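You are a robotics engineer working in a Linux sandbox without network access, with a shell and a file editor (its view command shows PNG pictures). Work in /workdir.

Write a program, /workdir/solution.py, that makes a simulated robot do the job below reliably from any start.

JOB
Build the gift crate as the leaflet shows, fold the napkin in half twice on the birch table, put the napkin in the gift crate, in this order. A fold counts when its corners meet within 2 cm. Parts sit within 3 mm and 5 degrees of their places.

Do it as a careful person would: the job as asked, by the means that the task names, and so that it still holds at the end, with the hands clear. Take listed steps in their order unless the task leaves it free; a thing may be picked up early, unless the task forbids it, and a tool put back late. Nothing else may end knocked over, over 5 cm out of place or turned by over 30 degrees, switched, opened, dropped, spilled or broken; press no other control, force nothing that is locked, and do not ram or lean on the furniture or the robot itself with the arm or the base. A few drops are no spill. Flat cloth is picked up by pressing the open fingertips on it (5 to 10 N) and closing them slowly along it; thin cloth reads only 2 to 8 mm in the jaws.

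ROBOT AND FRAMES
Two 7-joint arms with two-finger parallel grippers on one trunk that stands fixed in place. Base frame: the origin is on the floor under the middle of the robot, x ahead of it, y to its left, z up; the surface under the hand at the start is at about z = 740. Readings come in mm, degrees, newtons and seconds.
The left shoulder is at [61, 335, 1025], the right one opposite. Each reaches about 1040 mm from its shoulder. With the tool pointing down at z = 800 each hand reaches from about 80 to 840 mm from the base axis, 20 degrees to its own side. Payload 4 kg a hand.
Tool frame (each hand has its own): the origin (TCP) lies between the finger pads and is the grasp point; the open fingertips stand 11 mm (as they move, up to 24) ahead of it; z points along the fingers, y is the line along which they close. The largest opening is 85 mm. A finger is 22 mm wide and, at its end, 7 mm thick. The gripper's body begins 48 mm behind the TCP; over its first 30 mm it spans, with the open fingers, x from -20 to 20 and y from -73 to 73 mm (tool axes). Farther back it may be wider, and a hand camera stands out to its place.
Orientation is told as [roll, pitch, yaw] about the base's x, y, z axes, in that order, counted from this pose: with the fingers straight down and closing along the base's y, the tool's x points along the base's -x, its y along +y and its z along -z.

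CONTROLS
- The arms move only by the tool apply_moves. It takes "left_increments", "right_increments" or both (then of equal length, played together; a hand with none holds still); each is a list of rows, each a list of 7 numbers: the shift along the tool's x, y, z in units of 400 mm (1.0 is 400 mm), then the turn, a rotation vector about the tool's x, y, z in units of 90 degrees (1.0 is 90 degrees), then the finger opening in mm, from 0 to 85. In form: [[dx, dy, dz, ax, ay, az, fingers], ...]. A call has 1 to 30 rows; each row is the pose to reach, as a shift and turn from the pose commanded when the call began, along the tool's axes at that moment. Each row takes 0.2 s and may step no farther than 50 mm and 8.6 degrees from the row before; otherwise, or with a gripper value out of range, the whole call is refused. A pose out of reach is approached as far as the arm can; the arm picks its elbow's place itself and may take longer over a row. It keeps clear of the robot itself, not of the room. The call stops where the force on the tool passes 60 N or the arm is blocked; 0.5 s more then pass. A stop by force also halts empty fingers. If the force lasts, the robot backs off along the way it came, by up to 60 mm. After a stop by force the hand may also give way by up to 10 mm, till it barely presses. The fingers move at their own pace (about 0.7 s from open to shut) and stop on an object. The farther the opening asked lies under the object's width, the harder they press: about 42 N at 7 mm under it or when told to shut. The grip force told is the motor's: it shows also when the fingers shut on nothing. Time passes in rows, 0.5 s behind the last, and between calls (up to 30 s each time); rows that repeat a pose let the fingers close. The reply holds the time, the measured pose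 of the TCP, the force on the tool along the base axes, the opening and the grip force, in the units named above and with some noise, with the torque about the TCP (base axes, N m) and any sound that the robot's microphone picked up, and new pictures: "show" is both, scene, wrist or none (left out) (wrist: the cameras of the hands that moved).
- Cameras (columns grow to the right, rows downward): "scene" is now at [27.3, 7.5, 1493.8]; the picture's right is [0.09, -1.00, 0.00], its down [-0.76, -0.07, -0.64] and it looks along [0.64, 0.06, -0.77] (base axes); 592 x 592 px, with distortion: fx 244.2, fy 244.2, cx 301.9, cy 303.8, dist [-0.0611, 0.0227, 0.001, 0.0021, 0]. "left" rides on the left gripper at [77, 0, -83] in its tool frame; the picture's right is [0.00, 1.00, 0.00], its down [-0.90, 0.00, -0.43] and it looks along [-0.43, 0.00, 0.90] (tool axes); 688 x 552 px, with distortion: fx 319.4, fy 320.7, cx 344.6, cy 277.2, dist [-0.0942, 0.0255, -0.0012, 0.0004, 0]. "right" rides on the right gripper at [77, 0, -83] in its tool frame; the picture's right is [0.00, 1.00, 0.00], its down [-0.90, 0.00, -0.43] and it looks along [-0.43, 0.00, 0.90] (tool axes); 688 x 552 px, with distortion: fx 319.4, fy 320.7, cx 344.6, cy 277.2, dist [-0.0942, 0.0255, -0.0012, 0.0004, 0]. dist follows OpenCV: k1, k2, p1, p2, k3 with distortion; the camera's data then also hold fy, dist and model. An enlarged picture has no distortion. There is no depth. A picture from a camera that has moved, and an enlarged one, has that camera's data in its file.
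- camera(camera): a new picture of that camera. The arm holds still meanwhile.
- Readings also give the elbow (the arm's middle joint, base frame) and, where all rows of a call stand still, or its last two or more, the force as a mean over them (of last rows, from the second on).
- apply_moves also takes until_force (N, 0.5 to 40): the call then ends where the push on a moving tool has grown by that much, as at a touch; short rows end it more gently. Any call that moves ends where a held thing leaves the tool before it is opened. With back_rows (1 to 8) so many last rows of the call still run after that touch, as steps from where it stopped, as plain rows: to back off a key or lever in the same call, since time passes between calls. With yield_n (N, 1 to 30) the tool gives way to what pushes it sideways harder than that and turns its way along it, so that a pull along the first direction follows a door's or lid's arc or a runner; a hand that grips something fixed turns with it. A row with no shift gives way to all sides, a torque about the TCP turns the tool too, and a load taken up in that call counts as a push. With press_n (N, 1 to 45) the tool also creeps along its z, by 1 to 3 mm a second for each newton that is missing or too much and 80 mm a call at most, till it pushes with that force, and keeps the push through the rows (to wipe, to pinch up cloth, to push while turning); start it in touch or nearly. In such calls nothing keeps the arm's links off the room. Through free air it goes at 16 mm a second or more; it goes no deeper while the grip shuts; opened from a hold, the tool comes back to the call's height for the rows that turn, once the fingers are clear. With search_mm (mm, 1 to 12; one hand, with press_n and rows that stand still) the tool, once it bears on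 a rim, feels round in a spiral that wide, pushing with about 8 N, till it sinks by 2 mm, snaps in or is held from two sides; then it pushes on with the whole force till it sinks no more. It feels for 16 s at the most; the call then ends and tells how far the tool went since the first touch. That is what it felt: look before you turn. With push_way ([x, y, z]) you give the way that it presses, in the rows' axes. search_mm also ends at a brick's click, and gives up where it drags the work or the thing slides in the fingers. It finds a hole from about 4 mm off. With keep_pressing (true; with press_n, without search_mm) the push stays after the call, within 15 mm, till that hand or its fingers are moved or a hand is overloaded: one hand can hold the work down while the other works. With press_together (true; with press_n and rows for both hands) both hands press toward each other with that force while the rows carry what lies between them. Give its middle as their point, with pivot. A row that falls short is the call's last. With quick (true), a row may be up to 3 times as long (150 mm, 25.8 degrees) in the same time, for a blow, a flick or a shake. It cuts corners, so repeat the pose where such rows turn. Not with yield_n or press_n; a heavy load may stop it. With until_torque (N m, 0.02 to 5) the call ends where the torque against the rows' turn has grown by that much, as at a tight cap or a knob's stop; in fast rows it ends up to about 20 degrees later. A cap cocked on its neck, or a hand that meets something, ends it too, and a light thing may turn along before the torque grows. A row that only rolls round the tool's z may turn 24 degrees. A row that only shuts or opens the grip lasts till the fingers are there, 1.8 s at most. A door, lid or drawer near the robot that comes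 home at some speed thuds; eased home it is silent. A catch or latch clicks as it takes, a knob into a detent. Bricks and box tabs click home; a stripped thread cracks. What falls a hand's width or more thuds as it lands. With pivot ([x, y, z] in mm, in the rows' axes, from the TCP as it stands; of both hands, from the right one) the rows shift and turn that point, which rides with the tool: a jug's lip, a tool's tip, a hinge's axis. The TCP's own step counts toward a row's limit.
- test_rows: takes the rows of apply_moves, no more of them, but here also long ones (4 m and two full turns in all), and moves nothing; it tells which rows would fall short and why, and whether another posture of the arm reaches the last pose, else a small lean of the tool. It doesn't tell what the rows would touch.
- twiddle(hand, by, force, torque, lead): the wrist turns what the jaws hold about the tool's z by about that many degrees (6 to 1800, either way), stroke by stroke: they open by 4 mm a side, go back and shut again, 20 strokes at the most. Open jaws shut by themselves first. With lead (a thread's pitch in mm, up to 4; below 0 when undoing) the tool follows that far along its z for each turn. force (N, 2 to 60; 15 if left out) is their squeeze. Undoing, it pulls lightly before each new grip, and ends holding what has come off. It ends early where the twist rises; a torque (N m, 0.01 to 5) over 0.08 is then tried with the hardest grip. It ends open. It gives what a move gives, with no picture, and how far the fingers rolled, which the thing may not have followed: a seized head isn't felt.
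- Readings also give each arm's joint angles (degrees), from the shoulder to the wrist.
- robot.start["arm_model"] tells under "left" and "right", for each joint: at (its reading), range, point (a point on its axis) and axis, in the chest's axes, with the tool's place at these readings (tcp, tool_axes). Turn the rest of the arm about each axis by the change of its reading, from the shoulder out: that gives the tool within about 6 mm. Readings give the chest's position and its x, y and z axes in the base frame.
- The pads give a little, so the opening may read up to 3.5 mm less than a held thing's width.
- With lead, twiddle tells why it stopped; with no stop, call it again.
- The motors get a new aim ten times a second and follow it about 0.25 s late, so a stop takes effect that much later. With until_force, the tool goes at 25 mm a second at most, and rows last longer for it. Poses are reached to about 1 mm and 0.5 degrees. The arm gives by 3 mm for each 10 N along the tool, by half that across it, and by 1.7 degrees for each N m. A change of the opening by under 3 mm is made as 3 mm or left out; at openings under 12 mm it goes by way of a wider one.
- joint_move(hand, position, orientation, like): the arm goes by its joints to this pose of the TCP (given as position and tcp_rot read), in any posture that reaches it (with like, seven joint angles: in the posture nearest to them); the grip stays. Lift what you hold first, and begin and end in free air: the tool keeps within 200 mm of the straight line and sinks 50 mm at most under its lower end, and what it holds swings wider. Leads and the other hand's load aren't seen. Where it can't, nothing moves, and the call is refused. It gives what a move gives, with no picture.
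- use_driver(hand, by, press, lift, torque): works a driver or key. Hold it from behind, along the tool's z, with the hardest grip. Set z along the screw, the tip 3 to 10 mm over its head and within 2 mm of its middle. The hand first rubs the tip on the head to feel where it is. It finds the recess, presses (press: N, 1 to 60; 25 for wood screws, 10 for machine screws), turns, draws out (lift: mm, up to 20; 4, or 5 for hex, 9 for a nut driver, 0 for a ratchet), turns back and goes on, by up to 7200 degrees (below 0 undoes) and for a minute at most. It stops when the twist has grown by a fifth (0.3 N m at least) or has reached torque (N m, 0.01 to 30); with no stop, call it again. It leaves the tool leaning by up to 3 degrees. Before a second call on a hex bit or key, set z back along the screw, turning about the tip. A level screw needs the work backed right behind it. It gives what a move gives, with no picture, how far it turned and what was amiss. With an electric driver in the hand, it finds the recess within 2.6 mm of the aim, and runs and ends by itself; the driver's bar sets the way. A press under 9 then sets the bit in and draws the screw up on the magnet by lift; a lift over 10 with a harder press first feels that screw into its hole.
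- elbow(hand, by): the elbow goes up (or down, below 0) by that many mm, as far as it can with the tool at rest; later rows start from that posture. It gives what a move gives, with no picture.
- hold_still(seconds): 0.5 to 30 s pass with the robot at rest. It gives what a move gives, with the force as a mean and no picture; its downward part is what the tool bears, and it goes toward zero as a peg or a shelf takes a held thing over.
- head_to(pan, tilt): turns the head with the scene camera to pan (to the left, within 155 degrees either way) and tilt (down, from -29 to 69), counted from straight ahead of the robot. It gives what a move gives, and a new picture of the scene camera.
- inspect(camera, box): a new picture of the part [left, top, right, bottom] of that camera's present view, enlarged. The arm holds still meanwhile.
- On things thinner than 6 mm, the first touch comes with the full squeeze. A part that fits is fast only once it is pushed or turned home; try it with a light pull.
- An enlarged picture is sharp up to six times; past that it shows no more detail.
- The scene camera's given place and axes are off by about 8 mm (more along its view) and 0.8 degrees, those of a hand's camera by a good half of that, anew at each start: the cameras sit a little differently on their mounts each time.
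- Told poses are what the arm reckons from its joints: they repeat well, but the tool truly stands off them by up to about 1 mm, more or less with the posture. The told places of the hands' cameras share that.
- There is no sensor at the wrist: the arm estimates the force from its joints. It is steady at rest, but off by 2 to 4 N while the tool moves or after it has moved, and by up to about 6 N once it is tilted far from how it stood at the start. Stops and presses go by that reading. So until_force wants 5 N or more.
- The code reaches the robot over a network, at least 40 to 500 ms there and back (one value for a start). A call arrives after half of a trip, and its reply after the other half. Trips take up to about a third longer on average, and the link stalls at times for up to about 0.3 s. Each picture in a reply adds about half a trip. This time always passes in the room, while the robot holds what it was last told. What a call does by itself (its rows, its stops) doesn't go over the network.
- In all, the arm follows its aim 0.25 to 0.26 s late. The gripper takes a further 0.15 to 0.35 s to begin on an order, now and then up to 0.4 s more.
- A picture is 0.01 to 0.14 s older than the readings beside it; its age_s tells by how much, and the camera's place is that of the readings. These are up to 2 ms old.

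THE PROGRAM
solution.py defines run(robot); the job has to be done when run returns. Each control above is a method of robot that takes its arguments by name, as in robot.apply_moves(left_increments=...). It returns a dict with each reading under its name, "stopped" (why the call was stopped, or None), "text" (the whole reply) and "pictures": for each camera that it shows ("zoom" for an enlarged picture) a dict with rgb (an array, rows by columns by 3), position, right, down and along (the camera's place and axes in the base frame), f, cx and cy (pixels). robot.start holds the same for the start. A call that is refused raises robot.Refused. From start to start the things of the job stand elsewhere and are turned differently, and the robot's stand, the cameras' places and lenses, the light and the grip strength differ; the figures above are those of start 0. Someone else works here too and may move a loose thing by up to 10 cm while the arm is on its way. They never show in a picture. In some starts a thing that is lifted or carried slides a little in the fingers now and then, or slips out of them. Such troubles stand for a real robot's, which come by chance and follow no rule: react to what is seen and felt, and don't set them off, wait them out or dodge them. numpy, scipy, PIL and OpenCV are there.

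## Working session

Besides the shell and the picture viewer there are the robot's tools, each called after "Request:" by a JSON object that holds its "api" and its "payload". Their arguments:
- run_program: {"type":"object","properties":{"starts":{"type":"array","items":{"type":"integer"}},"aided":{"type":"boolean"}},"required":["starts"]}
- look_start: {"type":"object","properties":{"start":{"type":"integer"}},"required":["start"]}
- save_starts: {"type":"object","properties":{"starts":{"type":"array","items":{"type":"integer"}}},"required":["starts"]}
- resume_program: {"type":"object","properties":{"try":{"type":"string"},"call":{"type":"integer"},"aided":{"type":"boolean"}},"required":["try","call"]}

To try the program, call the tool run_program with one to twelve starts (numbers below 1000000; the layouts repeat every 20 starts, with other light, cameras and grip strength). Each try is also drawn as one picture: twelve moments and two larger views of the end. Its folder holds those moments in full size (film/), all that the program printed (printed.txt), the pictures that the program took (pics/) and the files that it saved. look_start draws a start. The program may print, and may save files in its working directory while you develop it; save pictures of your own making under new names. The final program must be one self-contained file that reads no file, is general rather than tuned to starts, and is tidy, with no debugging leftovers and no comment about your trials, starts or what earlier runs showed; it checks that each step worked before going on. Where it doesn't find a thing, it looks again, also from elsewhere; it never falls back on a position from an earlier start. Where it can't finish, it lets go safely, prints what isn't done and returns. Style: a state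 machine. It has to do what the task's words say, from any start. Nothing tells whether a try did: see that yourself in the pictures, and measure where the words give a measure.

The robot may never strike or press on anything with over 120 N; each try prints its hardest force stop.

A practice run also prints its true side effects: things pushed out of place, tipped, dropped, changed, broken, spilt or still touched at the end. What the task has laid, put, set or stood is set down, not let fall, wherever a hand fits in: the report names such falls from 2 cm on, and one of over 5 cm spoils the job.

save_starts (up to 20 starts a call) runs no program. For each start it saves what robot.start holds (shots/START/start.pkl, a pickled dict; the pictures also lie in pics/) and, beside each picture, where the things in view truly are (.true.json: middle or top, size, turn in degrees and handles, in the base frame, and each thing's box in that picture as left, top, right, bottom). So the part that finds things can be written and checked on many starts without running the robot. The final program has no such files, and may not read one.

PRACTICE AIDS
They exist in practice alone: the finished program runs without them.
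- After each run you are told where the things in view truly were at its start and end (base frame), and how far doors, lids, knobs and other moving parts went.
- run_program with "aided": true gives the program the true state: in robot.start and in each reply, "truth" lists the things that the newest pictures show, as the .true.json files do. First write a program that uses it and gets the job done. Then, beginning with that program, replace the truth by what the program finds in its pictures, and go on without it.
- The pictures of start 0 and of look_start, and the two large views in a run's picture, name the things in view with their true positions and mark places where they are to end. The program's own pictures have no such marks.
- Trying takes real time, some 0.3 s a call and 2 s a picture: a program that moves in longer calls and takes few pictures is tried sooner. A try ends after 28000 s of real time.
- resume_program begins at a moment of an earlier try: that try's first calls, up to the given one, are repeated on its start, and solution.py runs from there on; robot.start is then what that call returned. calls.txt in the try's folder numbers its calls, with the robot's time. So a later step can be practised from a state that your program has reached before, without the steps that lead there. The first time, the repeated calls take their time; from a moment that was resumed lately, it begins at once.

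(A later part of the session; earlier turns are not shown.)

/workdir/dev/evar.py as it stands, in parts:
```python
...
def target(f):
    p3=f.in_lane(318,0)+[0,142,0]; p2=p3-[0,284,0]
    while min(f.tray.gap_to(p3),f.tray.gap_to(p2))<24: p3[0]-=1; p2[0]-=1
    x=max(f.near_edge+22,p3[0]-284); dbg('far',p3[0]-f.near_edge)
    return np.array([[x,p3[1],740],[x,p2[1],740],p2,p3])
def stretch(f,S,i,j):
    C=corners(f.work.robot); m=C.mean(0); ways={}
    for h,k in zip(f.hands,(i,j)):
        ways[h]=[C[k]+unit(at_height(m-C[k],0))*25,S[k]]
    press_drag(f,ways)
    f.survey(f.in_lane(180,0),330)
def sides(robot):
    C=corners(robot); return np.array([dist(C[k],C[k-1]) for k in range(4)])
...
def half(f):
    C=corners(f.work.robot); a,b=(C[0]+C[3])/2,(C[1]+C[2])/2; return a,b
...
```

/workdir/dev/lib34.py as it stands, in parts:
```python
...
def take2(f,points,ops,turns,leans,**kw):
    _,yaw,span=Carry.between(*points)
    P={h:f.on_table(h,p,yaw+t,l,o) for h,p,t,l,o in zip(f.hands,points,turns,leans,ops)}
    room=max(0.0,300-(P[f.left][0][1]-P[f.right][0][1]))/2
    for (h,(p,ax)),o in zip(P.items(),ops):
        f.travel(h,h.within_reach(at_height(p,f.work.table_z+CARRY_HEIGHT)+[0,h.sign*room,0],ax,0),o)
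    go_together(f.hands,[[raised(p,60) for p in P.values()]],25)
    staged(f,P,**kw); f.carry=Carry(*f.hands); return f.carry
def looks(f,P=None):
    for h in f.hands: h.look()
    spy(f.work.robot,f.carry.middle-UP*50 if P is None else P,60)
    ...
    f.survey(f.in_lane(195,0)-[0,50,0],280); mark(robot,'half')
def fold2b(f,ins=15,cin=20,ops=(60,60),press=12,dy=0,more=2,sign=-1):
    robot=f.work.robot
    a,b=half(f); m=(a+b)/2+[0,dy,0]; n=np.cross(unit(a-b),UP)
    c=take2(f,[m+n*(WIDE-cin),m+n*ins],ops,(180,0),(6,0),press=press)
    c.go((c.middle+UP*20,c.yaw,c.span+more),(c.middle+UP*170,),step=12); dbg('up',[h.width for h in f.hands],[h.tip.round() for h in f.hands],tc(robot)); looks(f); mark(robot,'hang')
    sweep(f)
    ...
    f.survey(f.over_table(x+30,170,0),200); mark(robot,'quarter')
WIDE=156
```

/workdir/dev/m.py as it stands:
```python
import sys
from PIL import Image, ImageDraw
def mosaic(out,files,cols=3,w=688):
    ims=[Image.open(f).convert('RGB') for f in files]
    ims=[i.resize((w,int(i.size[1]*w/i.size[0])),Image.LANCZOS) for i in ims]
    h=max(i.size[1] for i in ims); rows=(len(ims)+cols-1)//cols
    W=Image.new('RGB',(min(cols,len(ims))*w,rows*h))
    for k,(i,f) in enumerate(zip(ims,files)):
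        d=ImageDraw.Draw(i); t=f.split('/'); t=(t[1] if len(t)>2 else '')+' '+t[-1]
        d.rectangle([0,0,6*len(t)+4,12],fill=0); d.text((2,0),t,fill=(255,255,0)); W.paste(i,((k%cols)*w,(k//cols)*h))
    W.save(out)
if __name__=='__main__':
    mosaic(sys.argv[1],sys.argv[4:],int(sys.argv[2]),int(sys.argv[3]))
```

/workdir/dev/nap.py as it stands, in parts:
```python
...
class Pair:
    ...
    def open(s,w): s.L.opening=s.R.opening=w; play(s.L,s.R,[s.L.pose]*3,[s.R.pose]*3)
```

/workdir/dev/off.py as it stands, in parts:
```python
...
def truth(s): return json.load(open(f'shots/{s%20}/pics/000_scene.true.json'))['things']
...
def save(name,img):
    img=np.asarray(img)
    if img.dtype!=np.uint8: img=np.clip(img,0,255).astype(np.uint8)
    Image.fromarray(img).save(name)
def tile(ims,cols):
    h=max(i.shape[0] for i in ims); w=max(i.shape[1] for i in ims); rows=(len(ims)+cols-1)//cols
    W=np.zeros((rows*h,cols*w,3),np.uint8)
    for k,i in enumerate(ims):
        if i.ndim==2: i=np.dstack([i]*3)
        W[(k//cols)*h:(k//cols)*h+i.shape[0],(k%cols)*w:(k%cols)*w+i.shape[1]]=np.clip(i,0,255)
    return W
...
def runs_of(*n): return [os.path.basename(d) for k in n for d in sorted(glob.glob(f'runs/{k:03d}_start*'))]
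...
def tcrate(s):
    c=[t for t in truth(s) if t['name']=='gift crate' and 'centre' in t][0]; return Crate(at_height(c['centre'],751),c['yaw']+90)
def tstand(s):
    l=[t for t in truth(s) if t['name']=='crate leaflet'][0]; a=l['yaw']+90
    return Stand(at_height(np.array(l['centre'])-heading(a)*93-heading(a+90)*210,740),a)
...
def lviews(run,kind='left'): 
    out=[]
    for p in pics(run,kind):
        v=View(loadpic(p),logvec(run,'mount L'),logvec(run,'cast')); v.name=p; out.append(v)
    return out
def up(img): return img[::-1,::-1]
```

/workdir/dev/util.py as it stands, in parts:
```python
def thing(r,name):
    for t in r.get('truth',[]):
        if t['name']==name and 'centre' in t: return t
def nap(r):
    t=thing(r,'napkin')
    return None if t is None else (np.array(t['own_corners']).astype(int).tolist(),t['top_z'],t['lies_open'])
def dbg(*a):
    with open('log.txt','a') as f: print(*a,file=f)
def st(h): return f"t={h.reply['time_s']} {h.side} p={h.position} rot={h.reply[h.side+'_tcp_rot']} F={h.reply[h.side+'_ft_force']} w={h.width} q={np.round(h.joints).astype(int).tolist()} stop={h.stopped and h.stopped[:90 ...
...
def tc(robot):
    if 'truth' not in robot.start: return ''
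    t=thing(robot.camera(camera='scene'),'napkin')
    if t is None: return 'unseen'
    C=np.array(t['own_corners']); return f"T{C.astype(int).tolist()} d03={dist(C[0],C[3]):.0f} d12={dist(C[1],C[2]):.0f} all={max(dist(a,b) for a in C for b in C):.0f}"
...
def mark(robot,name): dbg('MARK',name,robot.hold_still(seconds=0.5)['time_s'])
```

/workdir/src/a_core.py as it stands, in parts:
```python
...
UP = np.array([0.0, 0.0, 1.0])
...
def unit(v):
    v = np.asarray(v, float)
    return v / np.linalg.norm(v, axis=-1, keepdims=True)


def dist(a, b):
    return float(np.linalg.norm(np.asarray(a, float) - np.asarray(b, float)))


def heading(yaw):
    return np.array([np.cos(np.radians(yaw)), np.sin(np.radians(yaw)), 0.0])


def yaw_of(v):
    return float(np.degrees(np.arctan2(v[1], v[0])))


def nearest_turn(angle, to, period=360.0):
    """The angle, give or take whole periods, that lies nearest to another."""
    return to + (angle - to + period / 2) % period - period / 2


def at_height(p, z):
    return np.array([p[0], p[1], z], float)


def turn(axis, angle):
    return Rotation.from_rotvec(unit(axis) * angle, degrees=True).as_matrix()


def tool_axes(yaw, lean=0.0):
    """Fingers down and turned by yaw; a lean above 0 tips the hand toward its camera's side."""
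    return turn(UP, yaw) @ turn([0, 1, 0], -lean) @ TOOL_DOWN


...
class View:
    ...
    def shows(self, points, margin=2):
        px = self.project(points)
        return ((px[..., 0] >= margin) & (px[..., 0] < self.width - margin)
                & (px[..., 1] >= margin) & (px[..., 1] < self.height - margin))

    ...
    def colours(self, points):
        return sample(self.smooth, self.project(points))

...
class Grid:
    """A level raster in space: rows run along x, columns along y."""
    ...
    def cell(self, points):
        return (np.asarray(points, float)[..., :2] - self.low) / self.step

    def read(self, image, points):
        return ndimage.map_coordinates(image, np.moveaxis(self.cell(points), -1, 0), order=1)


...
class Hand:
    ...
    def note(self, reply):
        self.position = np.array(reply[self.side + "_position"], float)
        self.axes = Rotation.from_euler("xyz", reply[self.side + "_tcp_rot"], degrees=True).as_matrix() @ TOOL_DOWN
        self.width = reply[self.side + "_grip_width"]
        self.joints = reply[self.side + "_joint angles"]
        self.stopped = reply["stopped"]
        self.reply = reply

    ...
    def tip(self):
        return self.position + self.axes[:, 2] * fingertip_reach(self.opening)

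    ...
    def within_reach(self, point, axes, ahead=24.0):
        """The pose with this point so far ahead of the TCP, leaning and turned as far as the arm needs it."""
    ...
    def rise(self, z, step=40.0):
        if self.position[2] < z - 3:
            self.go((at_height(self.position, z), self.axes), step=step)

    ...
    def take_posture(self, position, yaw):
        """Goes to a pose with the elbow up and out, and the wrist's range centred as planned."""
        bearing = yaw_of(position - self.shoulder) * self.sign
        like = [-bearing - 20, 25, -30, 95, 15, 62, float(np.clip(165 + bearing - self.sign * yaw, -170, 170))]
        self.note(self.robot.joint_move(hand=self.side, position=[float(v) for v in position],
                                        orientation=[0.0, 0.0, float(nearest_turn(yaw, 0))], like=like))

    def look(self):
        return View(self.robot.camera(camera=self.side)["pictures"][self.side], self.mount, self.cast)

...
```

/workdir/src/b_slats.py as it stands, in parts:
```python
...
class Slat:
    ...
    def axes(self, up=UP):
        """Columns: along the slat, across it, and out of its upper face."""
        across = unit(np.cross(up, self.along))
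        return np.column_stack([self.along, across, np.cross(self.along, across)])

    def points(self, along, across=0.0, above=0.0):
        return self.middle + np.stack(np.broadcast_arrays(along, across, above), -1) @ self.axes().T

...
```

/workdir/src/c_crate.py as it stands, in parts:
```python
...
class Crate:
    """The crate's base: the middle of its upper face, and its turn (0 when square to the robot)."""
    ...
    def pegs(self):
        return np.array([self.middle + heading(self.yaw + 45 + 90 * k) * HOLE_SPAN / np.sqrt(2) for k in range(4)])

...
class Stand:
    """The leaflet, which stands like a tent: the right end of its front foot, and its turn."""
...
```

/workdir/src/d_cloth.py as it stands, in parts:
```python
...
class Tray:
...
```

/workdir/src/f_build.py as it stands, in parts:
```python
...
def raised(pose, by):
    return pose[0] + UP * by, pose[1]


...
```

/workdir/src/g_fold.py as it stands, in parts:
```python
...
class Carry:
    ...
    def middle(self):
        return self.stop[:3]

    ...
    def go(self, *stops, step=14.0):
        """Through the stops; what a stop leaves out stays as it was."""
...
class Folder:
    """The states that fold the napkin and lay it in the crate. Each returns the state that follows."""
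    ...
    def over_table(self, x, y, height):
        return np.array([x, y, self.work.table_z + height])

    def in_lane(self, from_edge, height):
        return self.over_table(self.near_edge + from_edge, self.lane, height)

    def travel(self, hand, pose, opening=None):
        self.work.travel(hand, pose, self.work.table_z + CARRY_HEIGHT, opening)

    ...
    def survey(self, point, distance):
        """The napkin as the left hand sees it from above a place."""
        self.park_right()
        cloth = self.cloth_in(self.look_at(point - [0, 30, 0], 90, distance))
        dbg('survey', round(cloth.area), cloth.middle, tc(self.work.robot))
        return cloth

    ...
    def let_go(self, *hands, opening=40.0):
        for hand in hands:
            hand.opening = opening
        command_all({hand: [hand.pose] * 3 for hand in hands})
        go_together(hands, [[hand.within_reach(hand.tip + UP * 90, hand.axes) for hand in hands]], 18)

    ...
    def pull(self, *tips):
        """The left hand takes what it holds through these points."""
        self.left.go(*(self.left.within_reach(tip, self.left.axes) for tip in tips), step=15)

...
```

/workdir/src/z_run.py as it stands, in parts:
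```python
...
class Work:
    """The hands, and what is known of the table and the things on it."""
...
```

View /workdir/v/a.png

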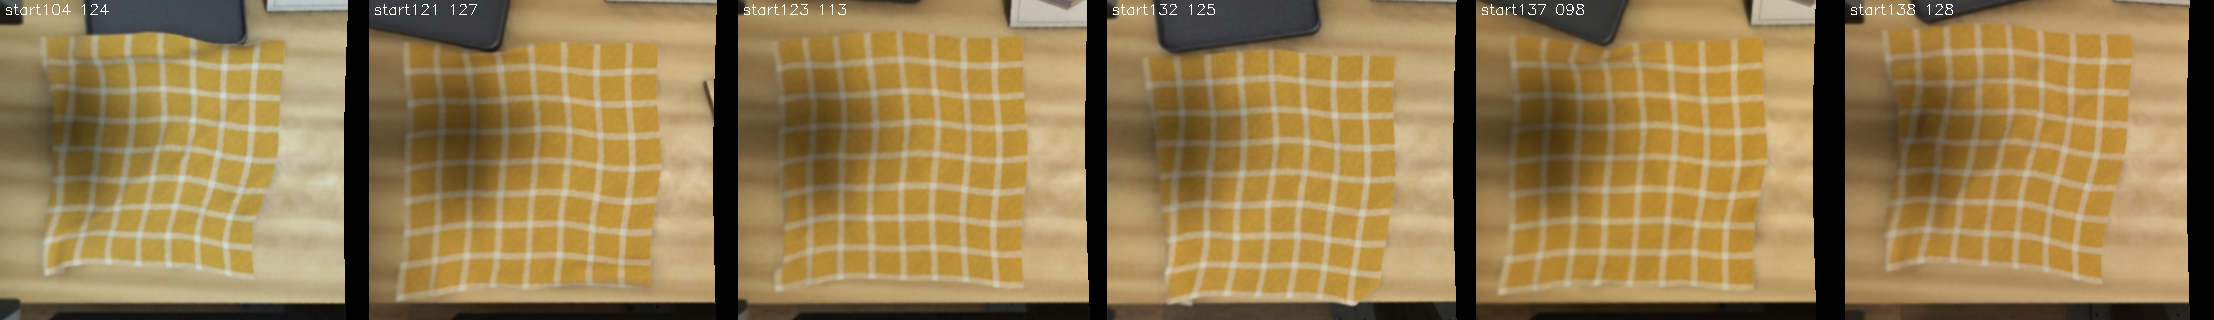

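```bash
cd /workdir; python3 - <<'F'
s=open('dev/lib34.py').read()
s=s.replace("more=2,sign=-1):","more=2,leans=(2,6)):").replace("ops,(180,0),(6,0),press=press)","ops,(180,0),leans,press=press)").replace("WIDE=156","WIDE=152")
open('dev/lib34.py','w').write(s)
F
bash dev/var e37a "KW=dict(ins=7,ops=(35,35),press=9)"
```

```text
(no output)
```

Request:
{"api": "resume_program", "payload": {"try": "075_start123", "call": 134, "aided": true}}

```text
start 123: the program ran to its end; ended at 353 s after 37 calls; force stops 0; side effects: none; picture: runs/076_start123/film.png
truly, at the start (base frame, mm): gift crate middle [391.0, -134.0, 770.0], turned -84.0 degrees; purple slat middle [248.0, -418.0, 752.0], turned -90.0 degrees; purple slat middle [284.0, -420.0, 752.0], turned -90.0 degrees; orange slat middle [461.0, -418.0, 752.0], turned -90.0 degrees; orange slat middle [497.0, -420.0, 752.0], turned -90.0 degrees; purple slat middle [319.0, -422.0, 752.0], turned -90.0 degrees; purple slat middle [355.0, -418.0, 752.0], turned -90.0 degrees; orange slat middle [532.0, -422.0, 752.0], turned -90.0 degrees; orange slat middle [685.0, -449.0, 744.0], turned -71.0 degrees; purple slat middle [390.0, -420.0, 752.0], turned -90.0 degrees; purple slat middle [426.0, -422.0, 752.0], turned -90.0 degrees; napkin middle [671.0, 365.0, 759.0], its own corners [[601.0, 463.0, 745.0], [585.0, 281.0, 756.0], [739.0, 264.0, 745.0], [760.0, 444.0, 745.0]], 30% lying open; birch table top [498.0, 0.0, 740.0], turned -90.0 degrees; gift crate top [391.0, -134.0, 751.0], turned -84.0 degrees; crate leaflet middle [649.0, -48.0, 873.0], turned -90.0 degrees; slat board middle [408.0, -420.0, 744.0], turned -90.0 degrees
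truly, at the end (base frame, mm): gift crate middle [391.0, -134.0, 770.0], turned -84.0 degrees; purple slat middle [248.0, -418.0, 752.0], turned -90.0 degrees; purple slat middle [284.0, -420.0, 752.0], turned -90.0 degrees; orange slat middle [461.0, -418.0, 752.0], turned -90.0 degrees; orange slat middle [497.0, -420.0, 752.0], turned -90.0 degrees; purple slat middle [319.0, -422.0, 752.0], turned -90.0 degrees; purple slat middle [355.0, -418.0, 752.0], turned -90.0 degrees; orange slat middle [532.0, -422.0, 752.0], turned -90.0 degrees; orange slat middle [685.0, -449.0, 744.0], turned -71.0 degrees; purple slat middle [390.0, -420.0, 752.0], turned -90.0 degrees; purple slat middle [426.0, -422.0, 752.0], turned -90.0 degrees; napkin middle [407.0, 174.0, 748.0], its own corners [[323.0, 251.0, 742.0], [349.0, 172.0, 740.0], [348.0, 257.0, 741.0], [337.0, 257.0, 744.0]], 25% lying open; birch table top [498.0, 0.0, 740.0], turned -90.0 degrees; gift crate top [391.0, -134.0, 751.0], turned -84.0 degrees; crate leaflet middle [649.0, -48.0, 873.0], turned -90.0 degrees; slat board middle [408.0, -420.0, 744.0], turned -90.0 degrees
```

```bash
cd /workdir; bash dev/var e37a "KW=dict(ins=7,ops=(60,60),press=9)"
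```

```text
(no output)
```

Request:
{"api": "resume_program", "payload": {"try": "075_start123", "call": 134, "aided": true}}

```text
start 123: the program ran to its end; ended at 348 s after 37 calls; force stops 0; side effects: none; picture: runs/077_start123/film.png
truly, at the start (base frame, mm): gift crate middle [391.0, -134.0, 770.0], turned -84.0 degrees; purple slat middle [248.0, -418.0, 752.0], turned -90.0 degrees; purple slat middle [284.0, -420.0, 752.0], turned -90.0 degrees; orange slat middle [461.0, -418.0, 752.0], turned -90.0 degrees; orange slat middle [497.0, -420.0, 752.0], turned -90.0 degrees; purple slat middle [319.0, -422.0, 752.0], turned -90.0 degrees; purple slat middle [355.0, -418.0, 752.0], turned -90.0 degrees; orange slat middle [532.0, -422.0, 752.0], turned -90.0 degrees; orange slat middle [685.0, -449.0, 744.0], turned -71.0 degrees; purple slat middle [390.0, -420.0, 752.0], turned -90.0 degrees; purple slat middle [426.0, -422.0, 752.0], turned -90.0 degrees; napkin middle [671.0, 365.0, 759.0], its own corners [[601.0, 463.0, 745.0], [585.0, 281.0, 756.0], [739.0, 264.0, 745.0], [760.0, 444.0, 745.0]], 30% lying open; birch table top [498.0, 0.0, 740.0], turned -90.0 degrees; gift crate top [391.0, -134.0, 751.0], turned -84.0 degrees; crate leaflet middle [649.0, -48.0, 873.0], turned -90.0 degrees; slat board middle [408.0, -420.0, 744.0], turned -90.0 degrees
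truly, at the end (base frame, mm): gift crate middle [391.0, -134.0, 770.0], turned -84.0 degrees; purple slat middle [248.0, -418.0, 752.0], turned -90.0 degrees; purple slat middle [284.0, -420.0, 752.0], turned -90.0 degrees; orange slat middle [461.0, -418.0, 752.0], turned -90.0 degrees; orange slat middle [497.0, -420.0, 752.0], turned -90.0 degrees; purple slat middle [319.0, -422.0, 752.0], turned -90.0 degrees; purple slat middle [355.0, -418.0, 752.0], turned -90.0 degrees; orange slat middle [532.0, -422.0, 752.0], turned -90.0 degrees; orange slat middle [685.0, -449.0, 744.0], turned -71.0 degrees; purple slat middle [390.0, -420.0, 752.0], turned -90.0 degrees; purple slat middle [426.0, -422.0, 752.0], turned -90.0 degrees; napkin middle [405.0, 160.0, 744.0], its own corners [[320.0, 241.0, 742.0], [336.0, 229.0, 741.0], [337.0, 244.0, 741.0], [334.0, 245.0, 742.0]], 26% lying open; birch table top [498.0, 0.0, 740.0], turned -90.0 degrees; gift crate top [391.0, -134.0, 751.0], turned -84.0 degrees; crate leaflet middle [649.0, -48.0, 873.0], turned -90.0 degrees; slat board middle [408.0, -420.0, 744.0], turned -90.0 degrees
```

```bash
cd /workdir; for r in 76 77; do bash dev/sh $r "pinch|span|hang|up|swept|laid|FOLD|int" 300; done; python3 dev/m.py v/a.png 4 420 $(for r in 76 77; do ls runs/0$r*/pics/*_left.png | tail -2;  ls runs/0$r*/pics/*_right.png | tail -1;  ls runs/0$r*/pics/*_zoom.png | tail -1; done)
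```

```text
## runs/076_start123
pinch [2,2.8] T[324,377|323,89|325,83|329,374] d03=6 d12=6 all=294
up [2,2.4] [456,228,907|331,230,906] T[324,236,759|336,210,762|341,214,750|330,238,753] d03=9 d12=14 all=30
swept T[318,305|338,198|350,282|329,308] d03=11 d12=85 all=110
laid T[327,250|349,172|350,255|340,255] d03=14 d12=83 all=84
FOLDED 2 T[323,251|349,172|348,257|337,257] d03=15 d12=85 all=86
## runs/077_start123
pinch [3.6,3.2] T[321,362|322,102|323,96|324,358] d03=5 d12=6 all=266
up [2.8,3.2] [457,228,906|331,229,905] T[320,230,773|327,204,781|329,220,768|332,230,767] d03=13 d12=21 all=30
swept T[316,295|335,239|331,267|335,275] d03=28 d12=28 all=59
laid T[321,240|336,229|338,243|335,245] d03=15 d12=14 all=19
FOLDED 2 T[320,241|336,229|337,244|334,245] d03=15 d12=15 all=20
```

View /workdir/v/a.png

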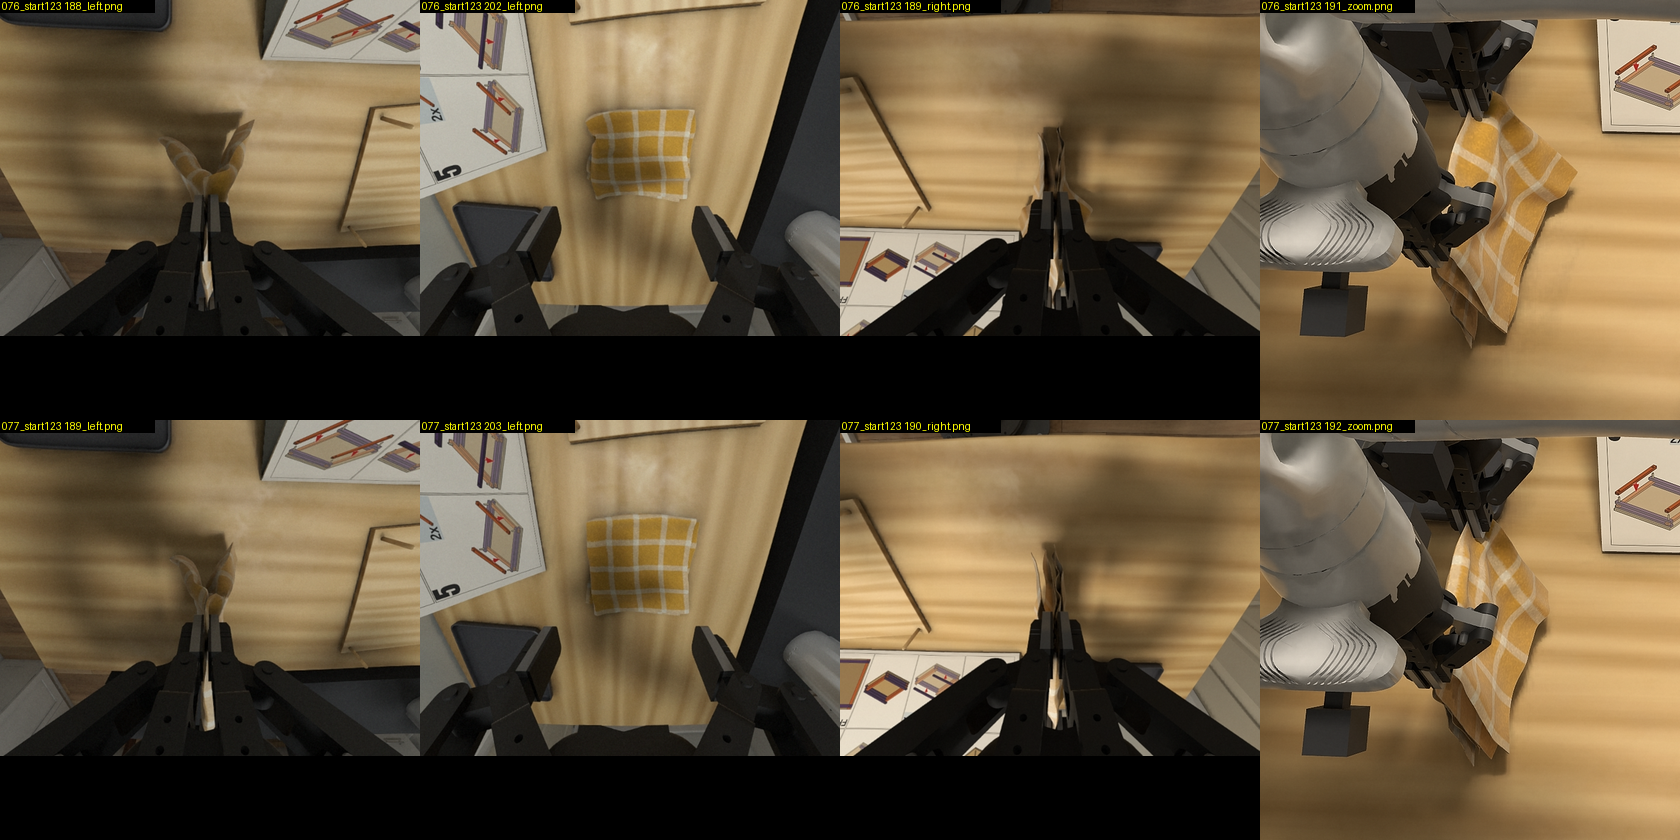

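```bash
cd /workdir; cat >> dev/lib34.py <<'F'
def fold2c(f,ins=7,cin=11,ops=(60,60),press=9,dy=0,more=2,leans=(8,-6)):
    robot=f.work.robot
    a,b=half(f); m=(a+b)/2+[0,dy,0]; n=np.cross(unit(a-b),UP)
    c=take2(f,[m+n*(WIDE-cin),m+n*ins],ops,(180,-180),leans,press=press)
    c.go((c.middle+UP*20,c.yaw,c.span+more),(c.middle+UP*170,),step=12); dbg('up',[h.width for h in f.hands],[h.tip.round() for h in f.hands],tc(robot)); looks(f); mark(robot,'hang')
    y=200
    def stop(x,h): return (f.over_table(f.near_edge+x,y,h),90)
    c.go((f.over_table(f.near_edge+120,y,170),90),stop(-20,170),step=18); dbg('hang',tc(robot))
    c.go(stop(-20,55),stop(25,25),step=12); c.go(stop(120,14),stop(235,6),step=12); dbg('laid',tc(robot))
    f.let_go(*f.hands,opening=36); dbg('FOLDED 2',tc(robot))
    f.survey(f.over_table(f.near_edge+170,y,0),200); mark(robot,'quarter')
def sweep_up(f):
    robot=f.work.robot; c=f.carry
    x=c.middle[0]+30; S=lambda y,h:(f.over_table(x,y,h),)
    c.go(S(110,170),S(115,150),S(135,120),S(165,90),S(220,35),step=12); dbg('swept',tc(robot))
    c.go(S(270,20),S(295,6),step=12); dbg('laid',tc(robot))
    f.let_go(*f.hands,opening=36); dbg('FOLDED 2',tc(robot))
    f.survey(f.over_table(x+30,230,0),200); mark(robot,'quarter')
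F
bash dev/var e37a "KW=dict(); fold2b=fold2c"
```

```text
(no output)
```

Request:
{"api": "resume_program", "payload": {"try": "075_start123", "call": 134, "aided": true}}

```text
start 123: the program ran to its end; ended at 355 s after 33 calls; force stops 0; side effects: none; picture: runs/078_start123/film.png
truly, at the start (base frame, mm): gift crate middle [391.0, -134.0, 770.0], turned -84.0 degrees; purple slat middle [248.0, -418.0, 752.0], turned -90.0 degrees; purple slat middle [284.0, -420.0, 752.0], turned -90.0 degrees; orange slat middle [461.0, -418.0, 752.0], turned -90.0 degrees; orange slat middle [497.0, -420.0, 752.0], turned -90.0 degrees; purple slat middle [319.0, -422.0, 752.0], turned -90.0 degrees; purple slat middle [355.0, -418.0, 752.0], turned -90.0 degrees; orange slat middle [532.0, -422.0, 752.0], turned -90.0 degrees; orange slat middle [685.0, -449.0, 744.0], turned -71.0 degrees; purple slat middle [390.0, -420.0, 752.0], turned -90.0 degrees; purple slat middle [426.0, -422.0, 752.0], turned -90.0 degrees; napkin middle [671.0, 365.0, 759.0], its own corners [[601.0, 463.0, 745.0], [585.0, 281.0, 756.0], [739.0, 264.0, 745.0], [760.0, 444.0, 745.0]], 30% lying open; birch table top [498.0, 0.0, 740.0], turned -90.0 degrees; gift crate top [391.0, -134.0, 751.0], turned -84.0 degrees; crate leaflet middle [649.0, -48.0, 873.0], turned -90.0 degrees; slat board middle [408.0, -420.0, 744.0], turned -90.0 degrees
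truly, at the end (base frame, mm): gift crate middle [391.0, -134.0, 770.0], turned -84.0 degrees; purple slat middle [248.0, -418.0, 752.0], turned -90.0 degrees; purple slat middle [284.0, -420.0, 752.0], turned -90.0 degrees; orange slat middle [461.0, -418.0, 752.0], turned -90.0 degrees; orange slat middle [497.0, -420.0, 752.0], turned -90.0 degrees; purple slat middle [319.0, -422.0, 752.0], turned -90.0 degrees; purple slat middle [355.0, -418.0, 752.0], turned -90.0 degrees; orange slat middle [532.0, -422.0, 752.0], turned -90.0 degrees; orange slat middle [685.0, -449.0, 744.0], turned -71.0 degrees; purple slat middle [390.0, -420.0, 752.0], turned -90.0 degrees; purple slat middle [426.0, -422.0, 752.0], turned -90.0 degrees; napkin middle [385.0, 201.0, 743.0], its own corners [[306.0, 113.0, 741.0], [315.0, 127.0, 741.0], [301.0, 139.0, 741.0], [303.0, 127.0, 743.0]], 27% lying open; birch table top [498.0, 0.0, 740.0], turned -90.0 degrees; gift crate top [391.0, -134.0, 751.0], turned -84.0 degrees; crate leaflet middle [649.0, -48.0, 873.0], turned -90.0 degrees; slat board middle [408.0, -420.0, 744.0], turned -90.0 degrees
```

```bash
cd /workdir; bash dev/var e37a "KW=dict(ins=7,cin=11,ops=(60,60),press=9); sweep=sweep_up"
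```

```text
(no output)
```

Request:
{"api": "resume_program", "payload": {"try": "075_start123", "call": 134, "aided": true}}

```text
start 123: the program ran to its end; ended at 347 s after 34 calls; force stops 0; side effects: none; picture: runs/079_start123/film.png
truly, at the start (base frame, mm): gift crate middle [391.0, -134.0, 770.0], turned -84.0 degrees; purple slat middle [248.0, -418.0, 752.0], turned -90.0 degrees; purple slat middle [284.0, -420.0, 752.0], turned -90.0 degrees; orange slat middle [461.0, -418.0, 752.0], turned -90.0 degrees; orange slat middle [497.0, -420.0, 752.0], turned -90.0 degrees; purple slat middle [319.0, -422.0, 752.0], turned -90.0 degrees; purple slat middle [355.0, -418.0, 752.0], turned -90.0 degrees; orange slat middle [532.0, -422.0, 752.0], turned -90.0 degrees; orange slat middle [685.0, -449.0, 744.0], turned -71.0 degrees; purple slat middle [390.0, -420.0, 752.0], turned -90.0 degrees; purple slat middle [426.0, -422.0, 752.0], turned -90.0 degrees; napkin middle [671.0, 365.0, 759.0], its own corners [[601.0, 463.0, 745.0], [585.0, 281.0, 756.0], [739.0, 264.0, 745.0], [760.0, 444.0, 745.0]], 30% lying open; birch table top [498.0, 0.0, 740.0], turned -90.0 degrees; gift crate top [391.0, -134.0, 751.0], turned -84.0 degrees; crate leaflet middle [649.0, -48.0, 873.0], turned -90.0 degrees; slat board middle [408.0, -420.0, 744.0], turned -90.0 degrees
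truly, at the end (base frame, mm): gift crate middle [391.0, -134.0, 770.0], turned -84.0 degrees; purple slat middle [248.0, -418.0, 752.0], turned -90.0 degrees; purple slat middle [284.0, -420.0, 752.0], turned -90.0 degrees; orange slat middle [461.0, -418.0, 752.0], turned -90.0 degrees; orange slat middle [497.0, -420.0, 752.0], turned -90.0 degrees; purple slat middle [319.0, -422.0, 752.0], turned -90.0 degrees; purple slat middle [355.0, -418.0, 752.0], turned -90.0 degrees; orange slat middle [532.0, -422.0, 752.0], turned -90.0 degrees; orange slat middle [685.0, -449.0, 744.0], turned -71.0 degrees; purple slat middle [390.0, -420.0, 752.0], turned -90.0 degrees; purple slat middle [426.0, -422.0, 752.0], turned -90.0 degrees; napkin middle [431.0, 243.0, 743.0], its own corners [[350.0, 170.0, 741.0], [358.0, 160.0, 744.0], [362.0, 160.0, 741.0], [359.0, 167.0, 741.0]], 26% lying open; birch table top [498.0, 0.0, 740.0], turned -90.0 degrees; gift crate top [391.0, -134.0, 751.0], turned -84.0 degrees; crate leaflet middle [649.0, -48.0, 873.0], turned -90.0 degrees; napkin tray middle [672.0, 364.0, 748.0], turned -94.0 degrees
```

```bash
cd /workdir; rm v/a.png; for r in 78 79; do bash dev/sh $r "pinch|span|hang|up|swept|laid|FOLD|int" 300; done; python3 dev/m.py v/a.png 3 420 $(for r in 78 79; do ls runs/0$r*/pics/*_left.png | tail -2;   ls runs/0$r*/pics/*_zoom.png | tail -1; done)
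```

```text
## runs/078_start123
pinch [3.2,3.2] T[324,367|324,102|326,95|329,362] d03=7 d12=7 all=272
up [3.2,3.2] [466,228,908|331,231,905] T[318,235,773|329,216,776|340,229,764|328,232,769] d03=11 d12=21 all=25
hang T[196,114,780|208,127,783|197,141,766|192,128,774] d03=16 d12=25 all=30
laid T[306,113|315,127|301,139|303,128] d03=15 d12=18 all=26
FOLDED 2 T[306,113|315,127|301,139|303,127] d03=14 d12=18 all=26
## runs/079_start123
pinch [4.4,3.6] T[320,364|322,101|325,94|325,359] d03=7 d12=8 all=270
up [2.4,3.2] [465,228,908|331,229,906] T[320,226,773|327,211,776|332,222,766|326,227,773] d03=6 d12=16 all=17
swept T[350,130|360,104|361,109|358,124] d03=10 d12=5 all=28
laid T[350,169|358,161|362,159|358,166] d03=9 d12=5 all=16
FOLDED 2 T[350,170|358,160|362,160|359,167] d03=9 d12=5 all=16
```

View /workdir/v/a.png

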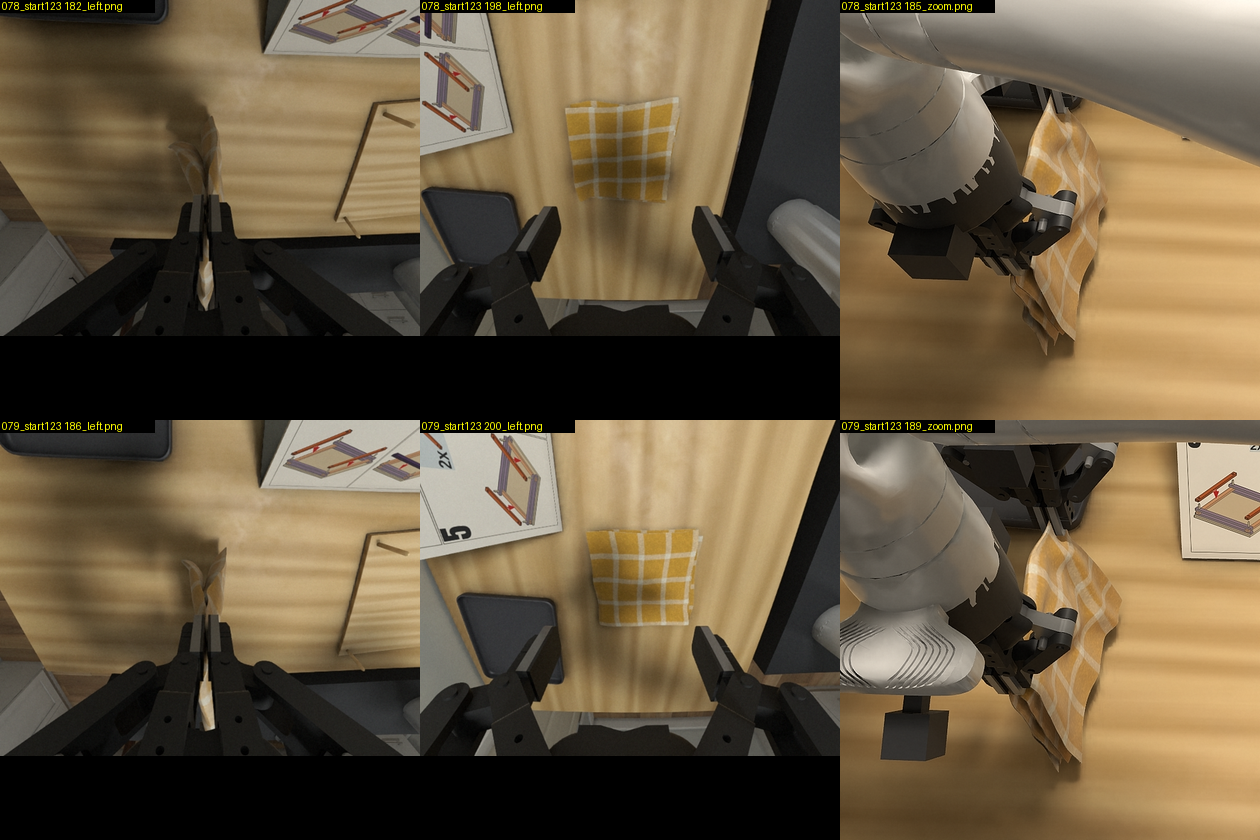

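```bash
cd /workdir; ls runs/061_start123/pics/*_left.png | wc -l; python3 - <<'F'
exec(open('dev/off.py').read())
ims=[]
for r in runs_of(61):
    if r[-3:] not in ('104','123','138'): continue
    L=open(f'runs/{r}/log.txt').read(); t=re.search(r'tray \[(.*?)\] (\S+)',L); m=np.array([float(x) for x in t.group(1).split()]); yaw=float(t.group(2))
    e=[float(x) for x in re.search(r'edges (.*)',L).group(1).split()]
    V=lviews(r); g=Grid((-120,-130),(120,130),8,0.65); P=g.points@turn(UP,yaw).T+m
    im=V[6].colours(P); im=np.clip(im*220/np.percentile(im,97),0,255)
    for x in range(-100,101,50):
        for y in range(-100,101,50):
            c=g.cell([x,y]).round().astype(int); im[c[0]-1:c[0]+2,c[1]-1:c[1]+2]=(0,0,255)
    ims.append(up(im))
    for k in (7,8,9):
        g=Grid((e[0]-20,e[2]-230),(e[0]+430,e[2]+230),742,1.2); im=V[k].colours(g.points)*V[k].shows(g.points)[...,None]; ims.append(up(np.clip(im*200/np.percentile(im,97),0,255)))
save('v/a.png',tile(ims,4))
F
```

```text
12
```

View /workdir/v/a.png

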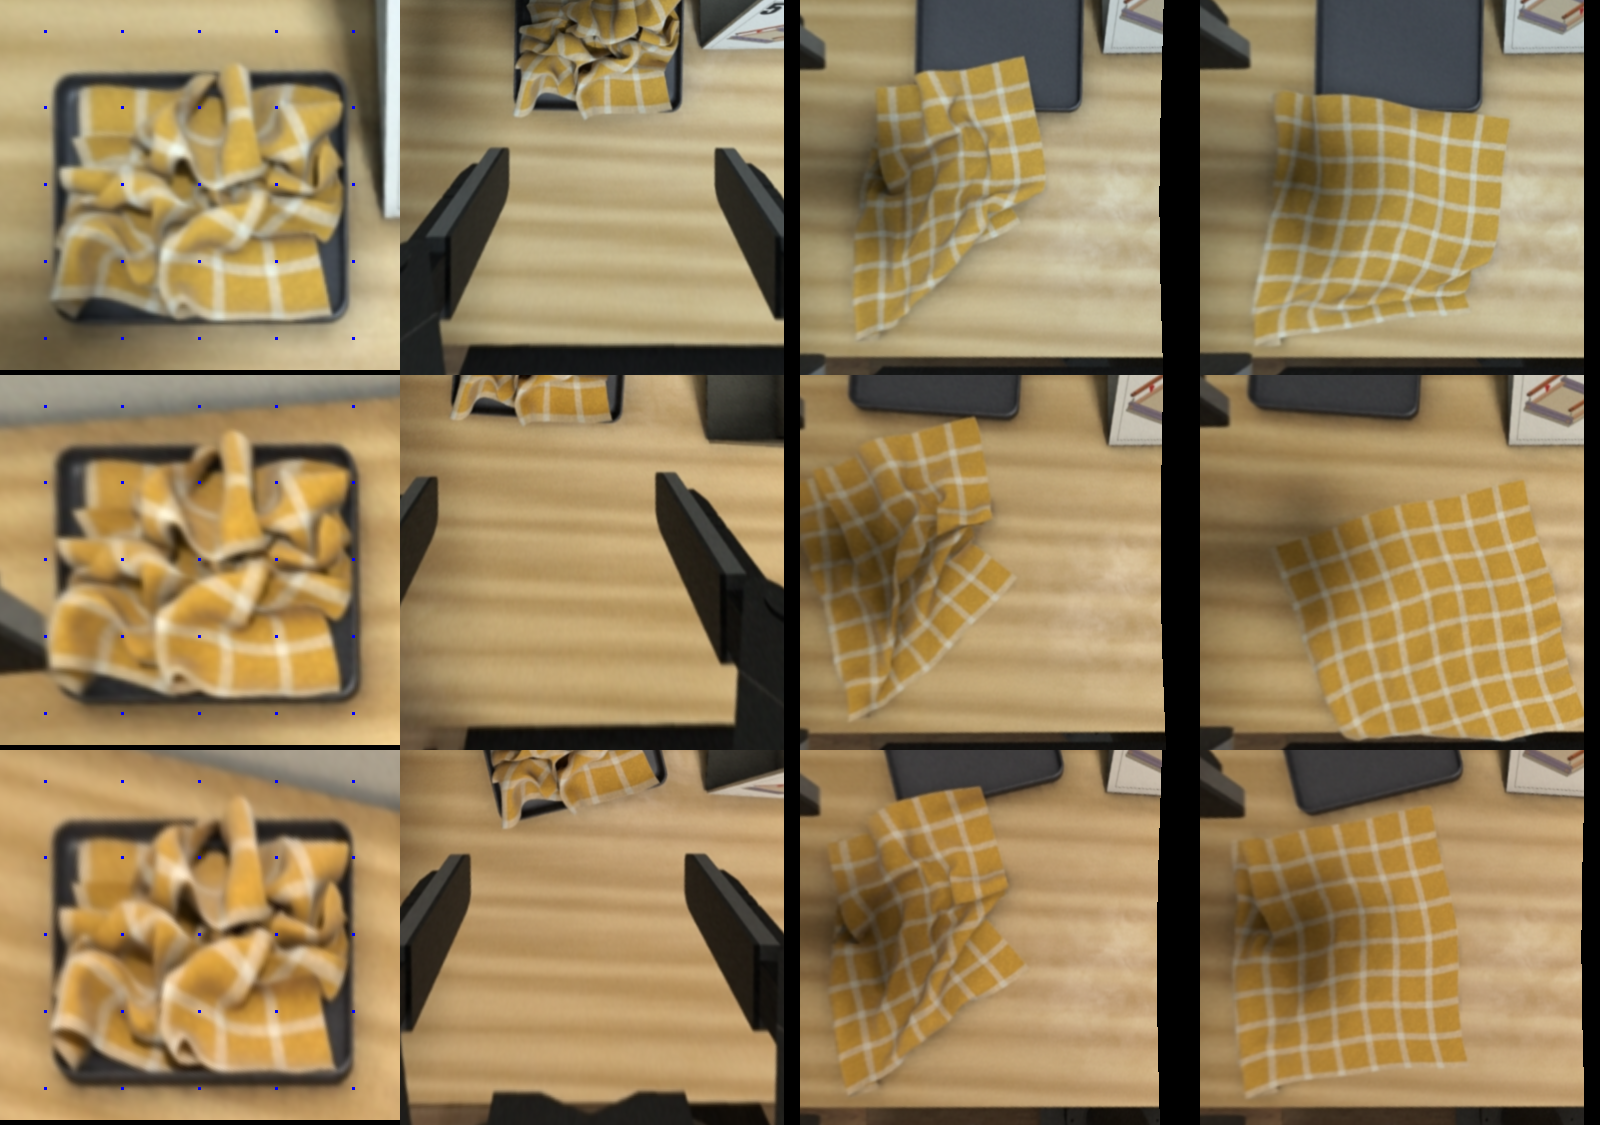

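```bash
cd /workdir; python3 - <<'F'
exec(open('dev/off.py').read())
T=truth(3); print([t for t in T if t['name'] in('birch table','napkin')])
L={}
for s in range(20):
    T=truth(s); c=tcrate(s); k=tstand(s); n=[t for t in T if t['name']=='napkin'][0]; tb=[t for t in T if t['name']=='birch table'][0]
    C=np.array(n['own_corners']); L[s]=(c.middle.tolist(),c.yaw,k.corner.tolist(),yaw_of(k.axes[:,0]),C.tolist(),tb)
C3=np.array(L[3][4])[:,:2]; R=turn(UP,-4)[:2,:2]; own=(C3-[672,364])@R
out={}
for s,v in L.items():
    C=np.array(v[4])[:,:2]; a=own-own.mean(0); b=C-C.mean(0); yaw=np.degrees(np.arctan2((a[:,0]*b[:,1]-a[:,1]*b[:,0]).sum(),(a*b).sum())); m=C.mean(0)-turn(UP,yaw)[:2,:2]@own.mean(0)
    tb=v[5]; top=tb.get('top') or tb.get('centre'); sz=tb['size']
    near=top[0]-min(sz[:2])/2; left=top[1]+max(sz[:2])/2
    out[s]=dict(crate=(v[0],v[1]),stand=(v[2],v[3]),tray=([*m.round(1).tolist(),756],round(float(yaw),1)),edges=(near,left))
    print(s,np.round(v[0][:2]),round(nearest_turn(v[1],0,90)),out[s]['tray'],near,left,np.round(v[2][:2]))
open('dev/layouts.py','w').write('LAYOUTS='+repr(out)+'\n')
F
```

```text
[{'name': 'napkin', 'centre': [671.0, 365.0, 759.0], 'corners': [[585.0, 281.0, 756.0], [739.0, 264.0, 745.0], [760.0, 444.0, 745.0], [601.0, 463.0, 745.0]], 'top_z': 795.0, 'own_corners': [[601.0, 463.0, 745.0], [585.0, 281.0, 756.0], [739.0, 264.0, 745.0], [760.0, 444.0, 745.0]], 'lies_open': 0.3, 'box': [152, 231, 218, 271]}, {'name': 'birch table', 'top': [498.0, 0.0, 740.0], 'size': [1170.0, 580.0], 'yaw': -90.0}]
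0 [453. -53.] -12 ([671.4, 377.2, 756], -10.5) 258.0 635.0 [ 628. -201.]
1 [400. -20.] 17 ([614.9, 460.7, 756], -10.9) 208.0 685.0 [ 572. -172.]
2 [412. -24.] -12 ([661.6, 435.0, 756], -7.6) 208.0 685.0 [ 583. -155.]
3 [ 391. -134.] 6 ([672.0, 364.0, 756], -4.0) 208.0 585.0 [ 556. -258.]
4 [ 381. -111.] -16 ([590.2, 285.3, 756], -1.0) 208.0 585.0 [ 587. -261.]
5 [ 404. -109.] 5 ([630.1, 318.7, 756], 27.9) 208.0 585.0 [ 568. -270.]
6 [ 388. -170.] -20 ([656.7, 242.3, 756], 1.2) 208.0 535.0 [ 588. -305.]
7 [ 413. -169.] -10 ([675.7, 278.0, 756], -0.7) 208.0 535.0 [ 570. -304.]
8 [404. -46.] -2 ([657.5, 410.6, 756], 9.6) 208.0 685.0 [ 569. -148.]
9 [ 464. -178.] -6 ([674.5, 351.3, 756], -16.8) 258.0 535.0 [ 625. -304.]
10 [ 420. -177.] -8 ([659.7, 276.1, 756], -15.7) 208.0 535.0 [ 586. -310.]
11 [ 453. -188.] -4 ([659.0, 316.3, 756], -1.5) 258.0 535.0 [ 609. -320.]
12 [ 473. -202.] 3 ([662.3, 290.1, 756], 7.5) 258.0 535.0 [ 623. -303.]
13 [437. -53.] -2 ([700.8, 405.0, 756], -22.3) 258.0 635.0 [ 610. -201.]
14 [ 502. -185.] 10 ([758.6, 266.4, 756], 15.3) 308.0 535.0 [ 669. -313.]
15 [433. -24.] 4 ([701.5, 443.2, 756], 20.5) 258.0 685.0 [ 633. -165.]
16 [ 396. -196.] 4 ([639.0, 324.0, 756], -2.8) 208.0 535.0 [ 550. -300.]
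17 [ 406. -103.] -3 ([630.3, 400.7, 756], -20.3) 208.0 585.0 [ 557. -256.]
18 [ 508. -194.] -4 ([757.4, 279.2, 756], 13.6) 308.0 535.0 [ 659. -305.]
19 [451. -59.] 13 ([724.1, 340.7, 756], -9.0) 258.0 635.0 [ 631. -218.]
```

```bash
cd /workdir; grep -n "CARRY_HEIGHT =" src/*.py; cat > dev/lib38.py <<'F'
def layout(robot):
    c=thing(robot.start,'gift crate') or thing(robot.camera(camera='scene'),'gift crate')
    return min(LAYOUTS,key=lambda s:dist(LAYOUTS[s]['crate'][0][:2],c['centre'][:2]))
def quick(robot,fresh=True):
    w=Work(robot); w.built=0; L,R=w.left,w.right
    if fresh:
        L.rise(1060); L.go((np.array([400, 420, 1080.0]), tool_axes(40)))
        R.rise(1060); R.take_posture(np.array([450, -380, 1060.0]), -90)
    w.layout=layout(robot) if fresh else int(LAY); S=LAYOUTS[w.layout]; w.crate=Crate(*S['crate']); w.stand=Stand(*S['stand']); f=Folder(w)
    f.near_edge,f.left_edge=S['edges']; f.tray=Tray(*S['tray']); crate_end=w.crate.pegs()[:,1].max()+20; f.lane=max(crate_end+215,min(f.left_edge-285,335))
    if fresh: L.take_posture(f.over_table(430,300,320),90)
    dbg('mount L',L.mount); dbg('cast',L.cast); dbg('edges',f.near_edge,f.left_edge,f.lane); dbg('tray',f.tray.middle,f.tray.yaw)
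    return w,f
def scratch(body,fresh=True):
    def run(robot):
        w,f=quick(robot,fresh)
        try: body(w,f,robot)
        except (Interrupted,Trouble) as e:
            dbg('int',e); [dbg('int',st(h),h.reply[h.side+'_elbow']) for h in f.hands]
            for h in f.hands: dbg('int',[l for l in h.reply['text'].split('\n') if 'row' in l])
            for h in f.hands: h.look()
    return run
def snatch2(f,at,turned,opening,height,to):
    left=f.left; robot=f.work.robot
    ahead, aside = heading(f.tray.yaw), heading(f.tray.yaw + 90)
    crest = f.tray.middle + ahead * at[0] + aside * at[1]
    axes = tool_axes(f.tray.yaw + turned)
    pose = left.within_reach(at_height(crest, f.work.table_z + height),axes)
    f.travel(left, raised(pose, 70), opening); left.go(pose, step=12); left.opening = 0.0
    left.note(robot.apply_moves(left_increments=[[0.0] * 6 + [float(w)] for w in (*range(opening-8,15,-8), 0, 0, 0)]))
    dbg('snatch',at,left.width,left.tip.round(),tc(robot))
    x=f.near_edge+to[0]; y=f.lane+to[1]
    f.pull(f.over_table(*crest[:2],45),f.over_table(*(crest-ahead*70)[:2],35),f.over_table(x,y,25),f.over_table(x,y,5))
    f.let_go(left,opening=40); dbg('pulled',x,y,tc(robot))
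F
cat > dev/var <<'F'
# usage: var eN "python assignments" ; builds solution from libs + dev/eN.py
cd /workdir; (cat dev/layouts.py dev/lib30.py dev/lib31.py dev/lib34.py dev/lib38.py $(ls dev/lib4*.py 2>/dev/null) dev/$1.py; echo "$2") > dev/evar.py; bash dev/mk evar 053_start121,053_start123,053_start137,053_start138
F
cat > dev/e38a.py <<'F'
V=[((-68,14),180,50,20,(40,0)), ((-30,66),180,56,22,(85,80)), ((-48,-5),90,50,22,(65,-10))]
@scratch
def run(w,f,robot):
    snatch2(f,*V[w.layout%3]); mark(robot,'pulled')
    f.survey(f.in_lane(180,0)+[0,30,0],330); S=target(f)
    for k in range(2):
        stretch(f,S,*((0,1),(3,2))[k%2]); s=sides(f.work.robot); dbg('sides',s.round())
F
bash dev/var e38a ""
```

```text
src/f_build.py:8:CARRY_HEIGHT = 112.0    # of the TCP over the table: a held slat passes over the pegs
```

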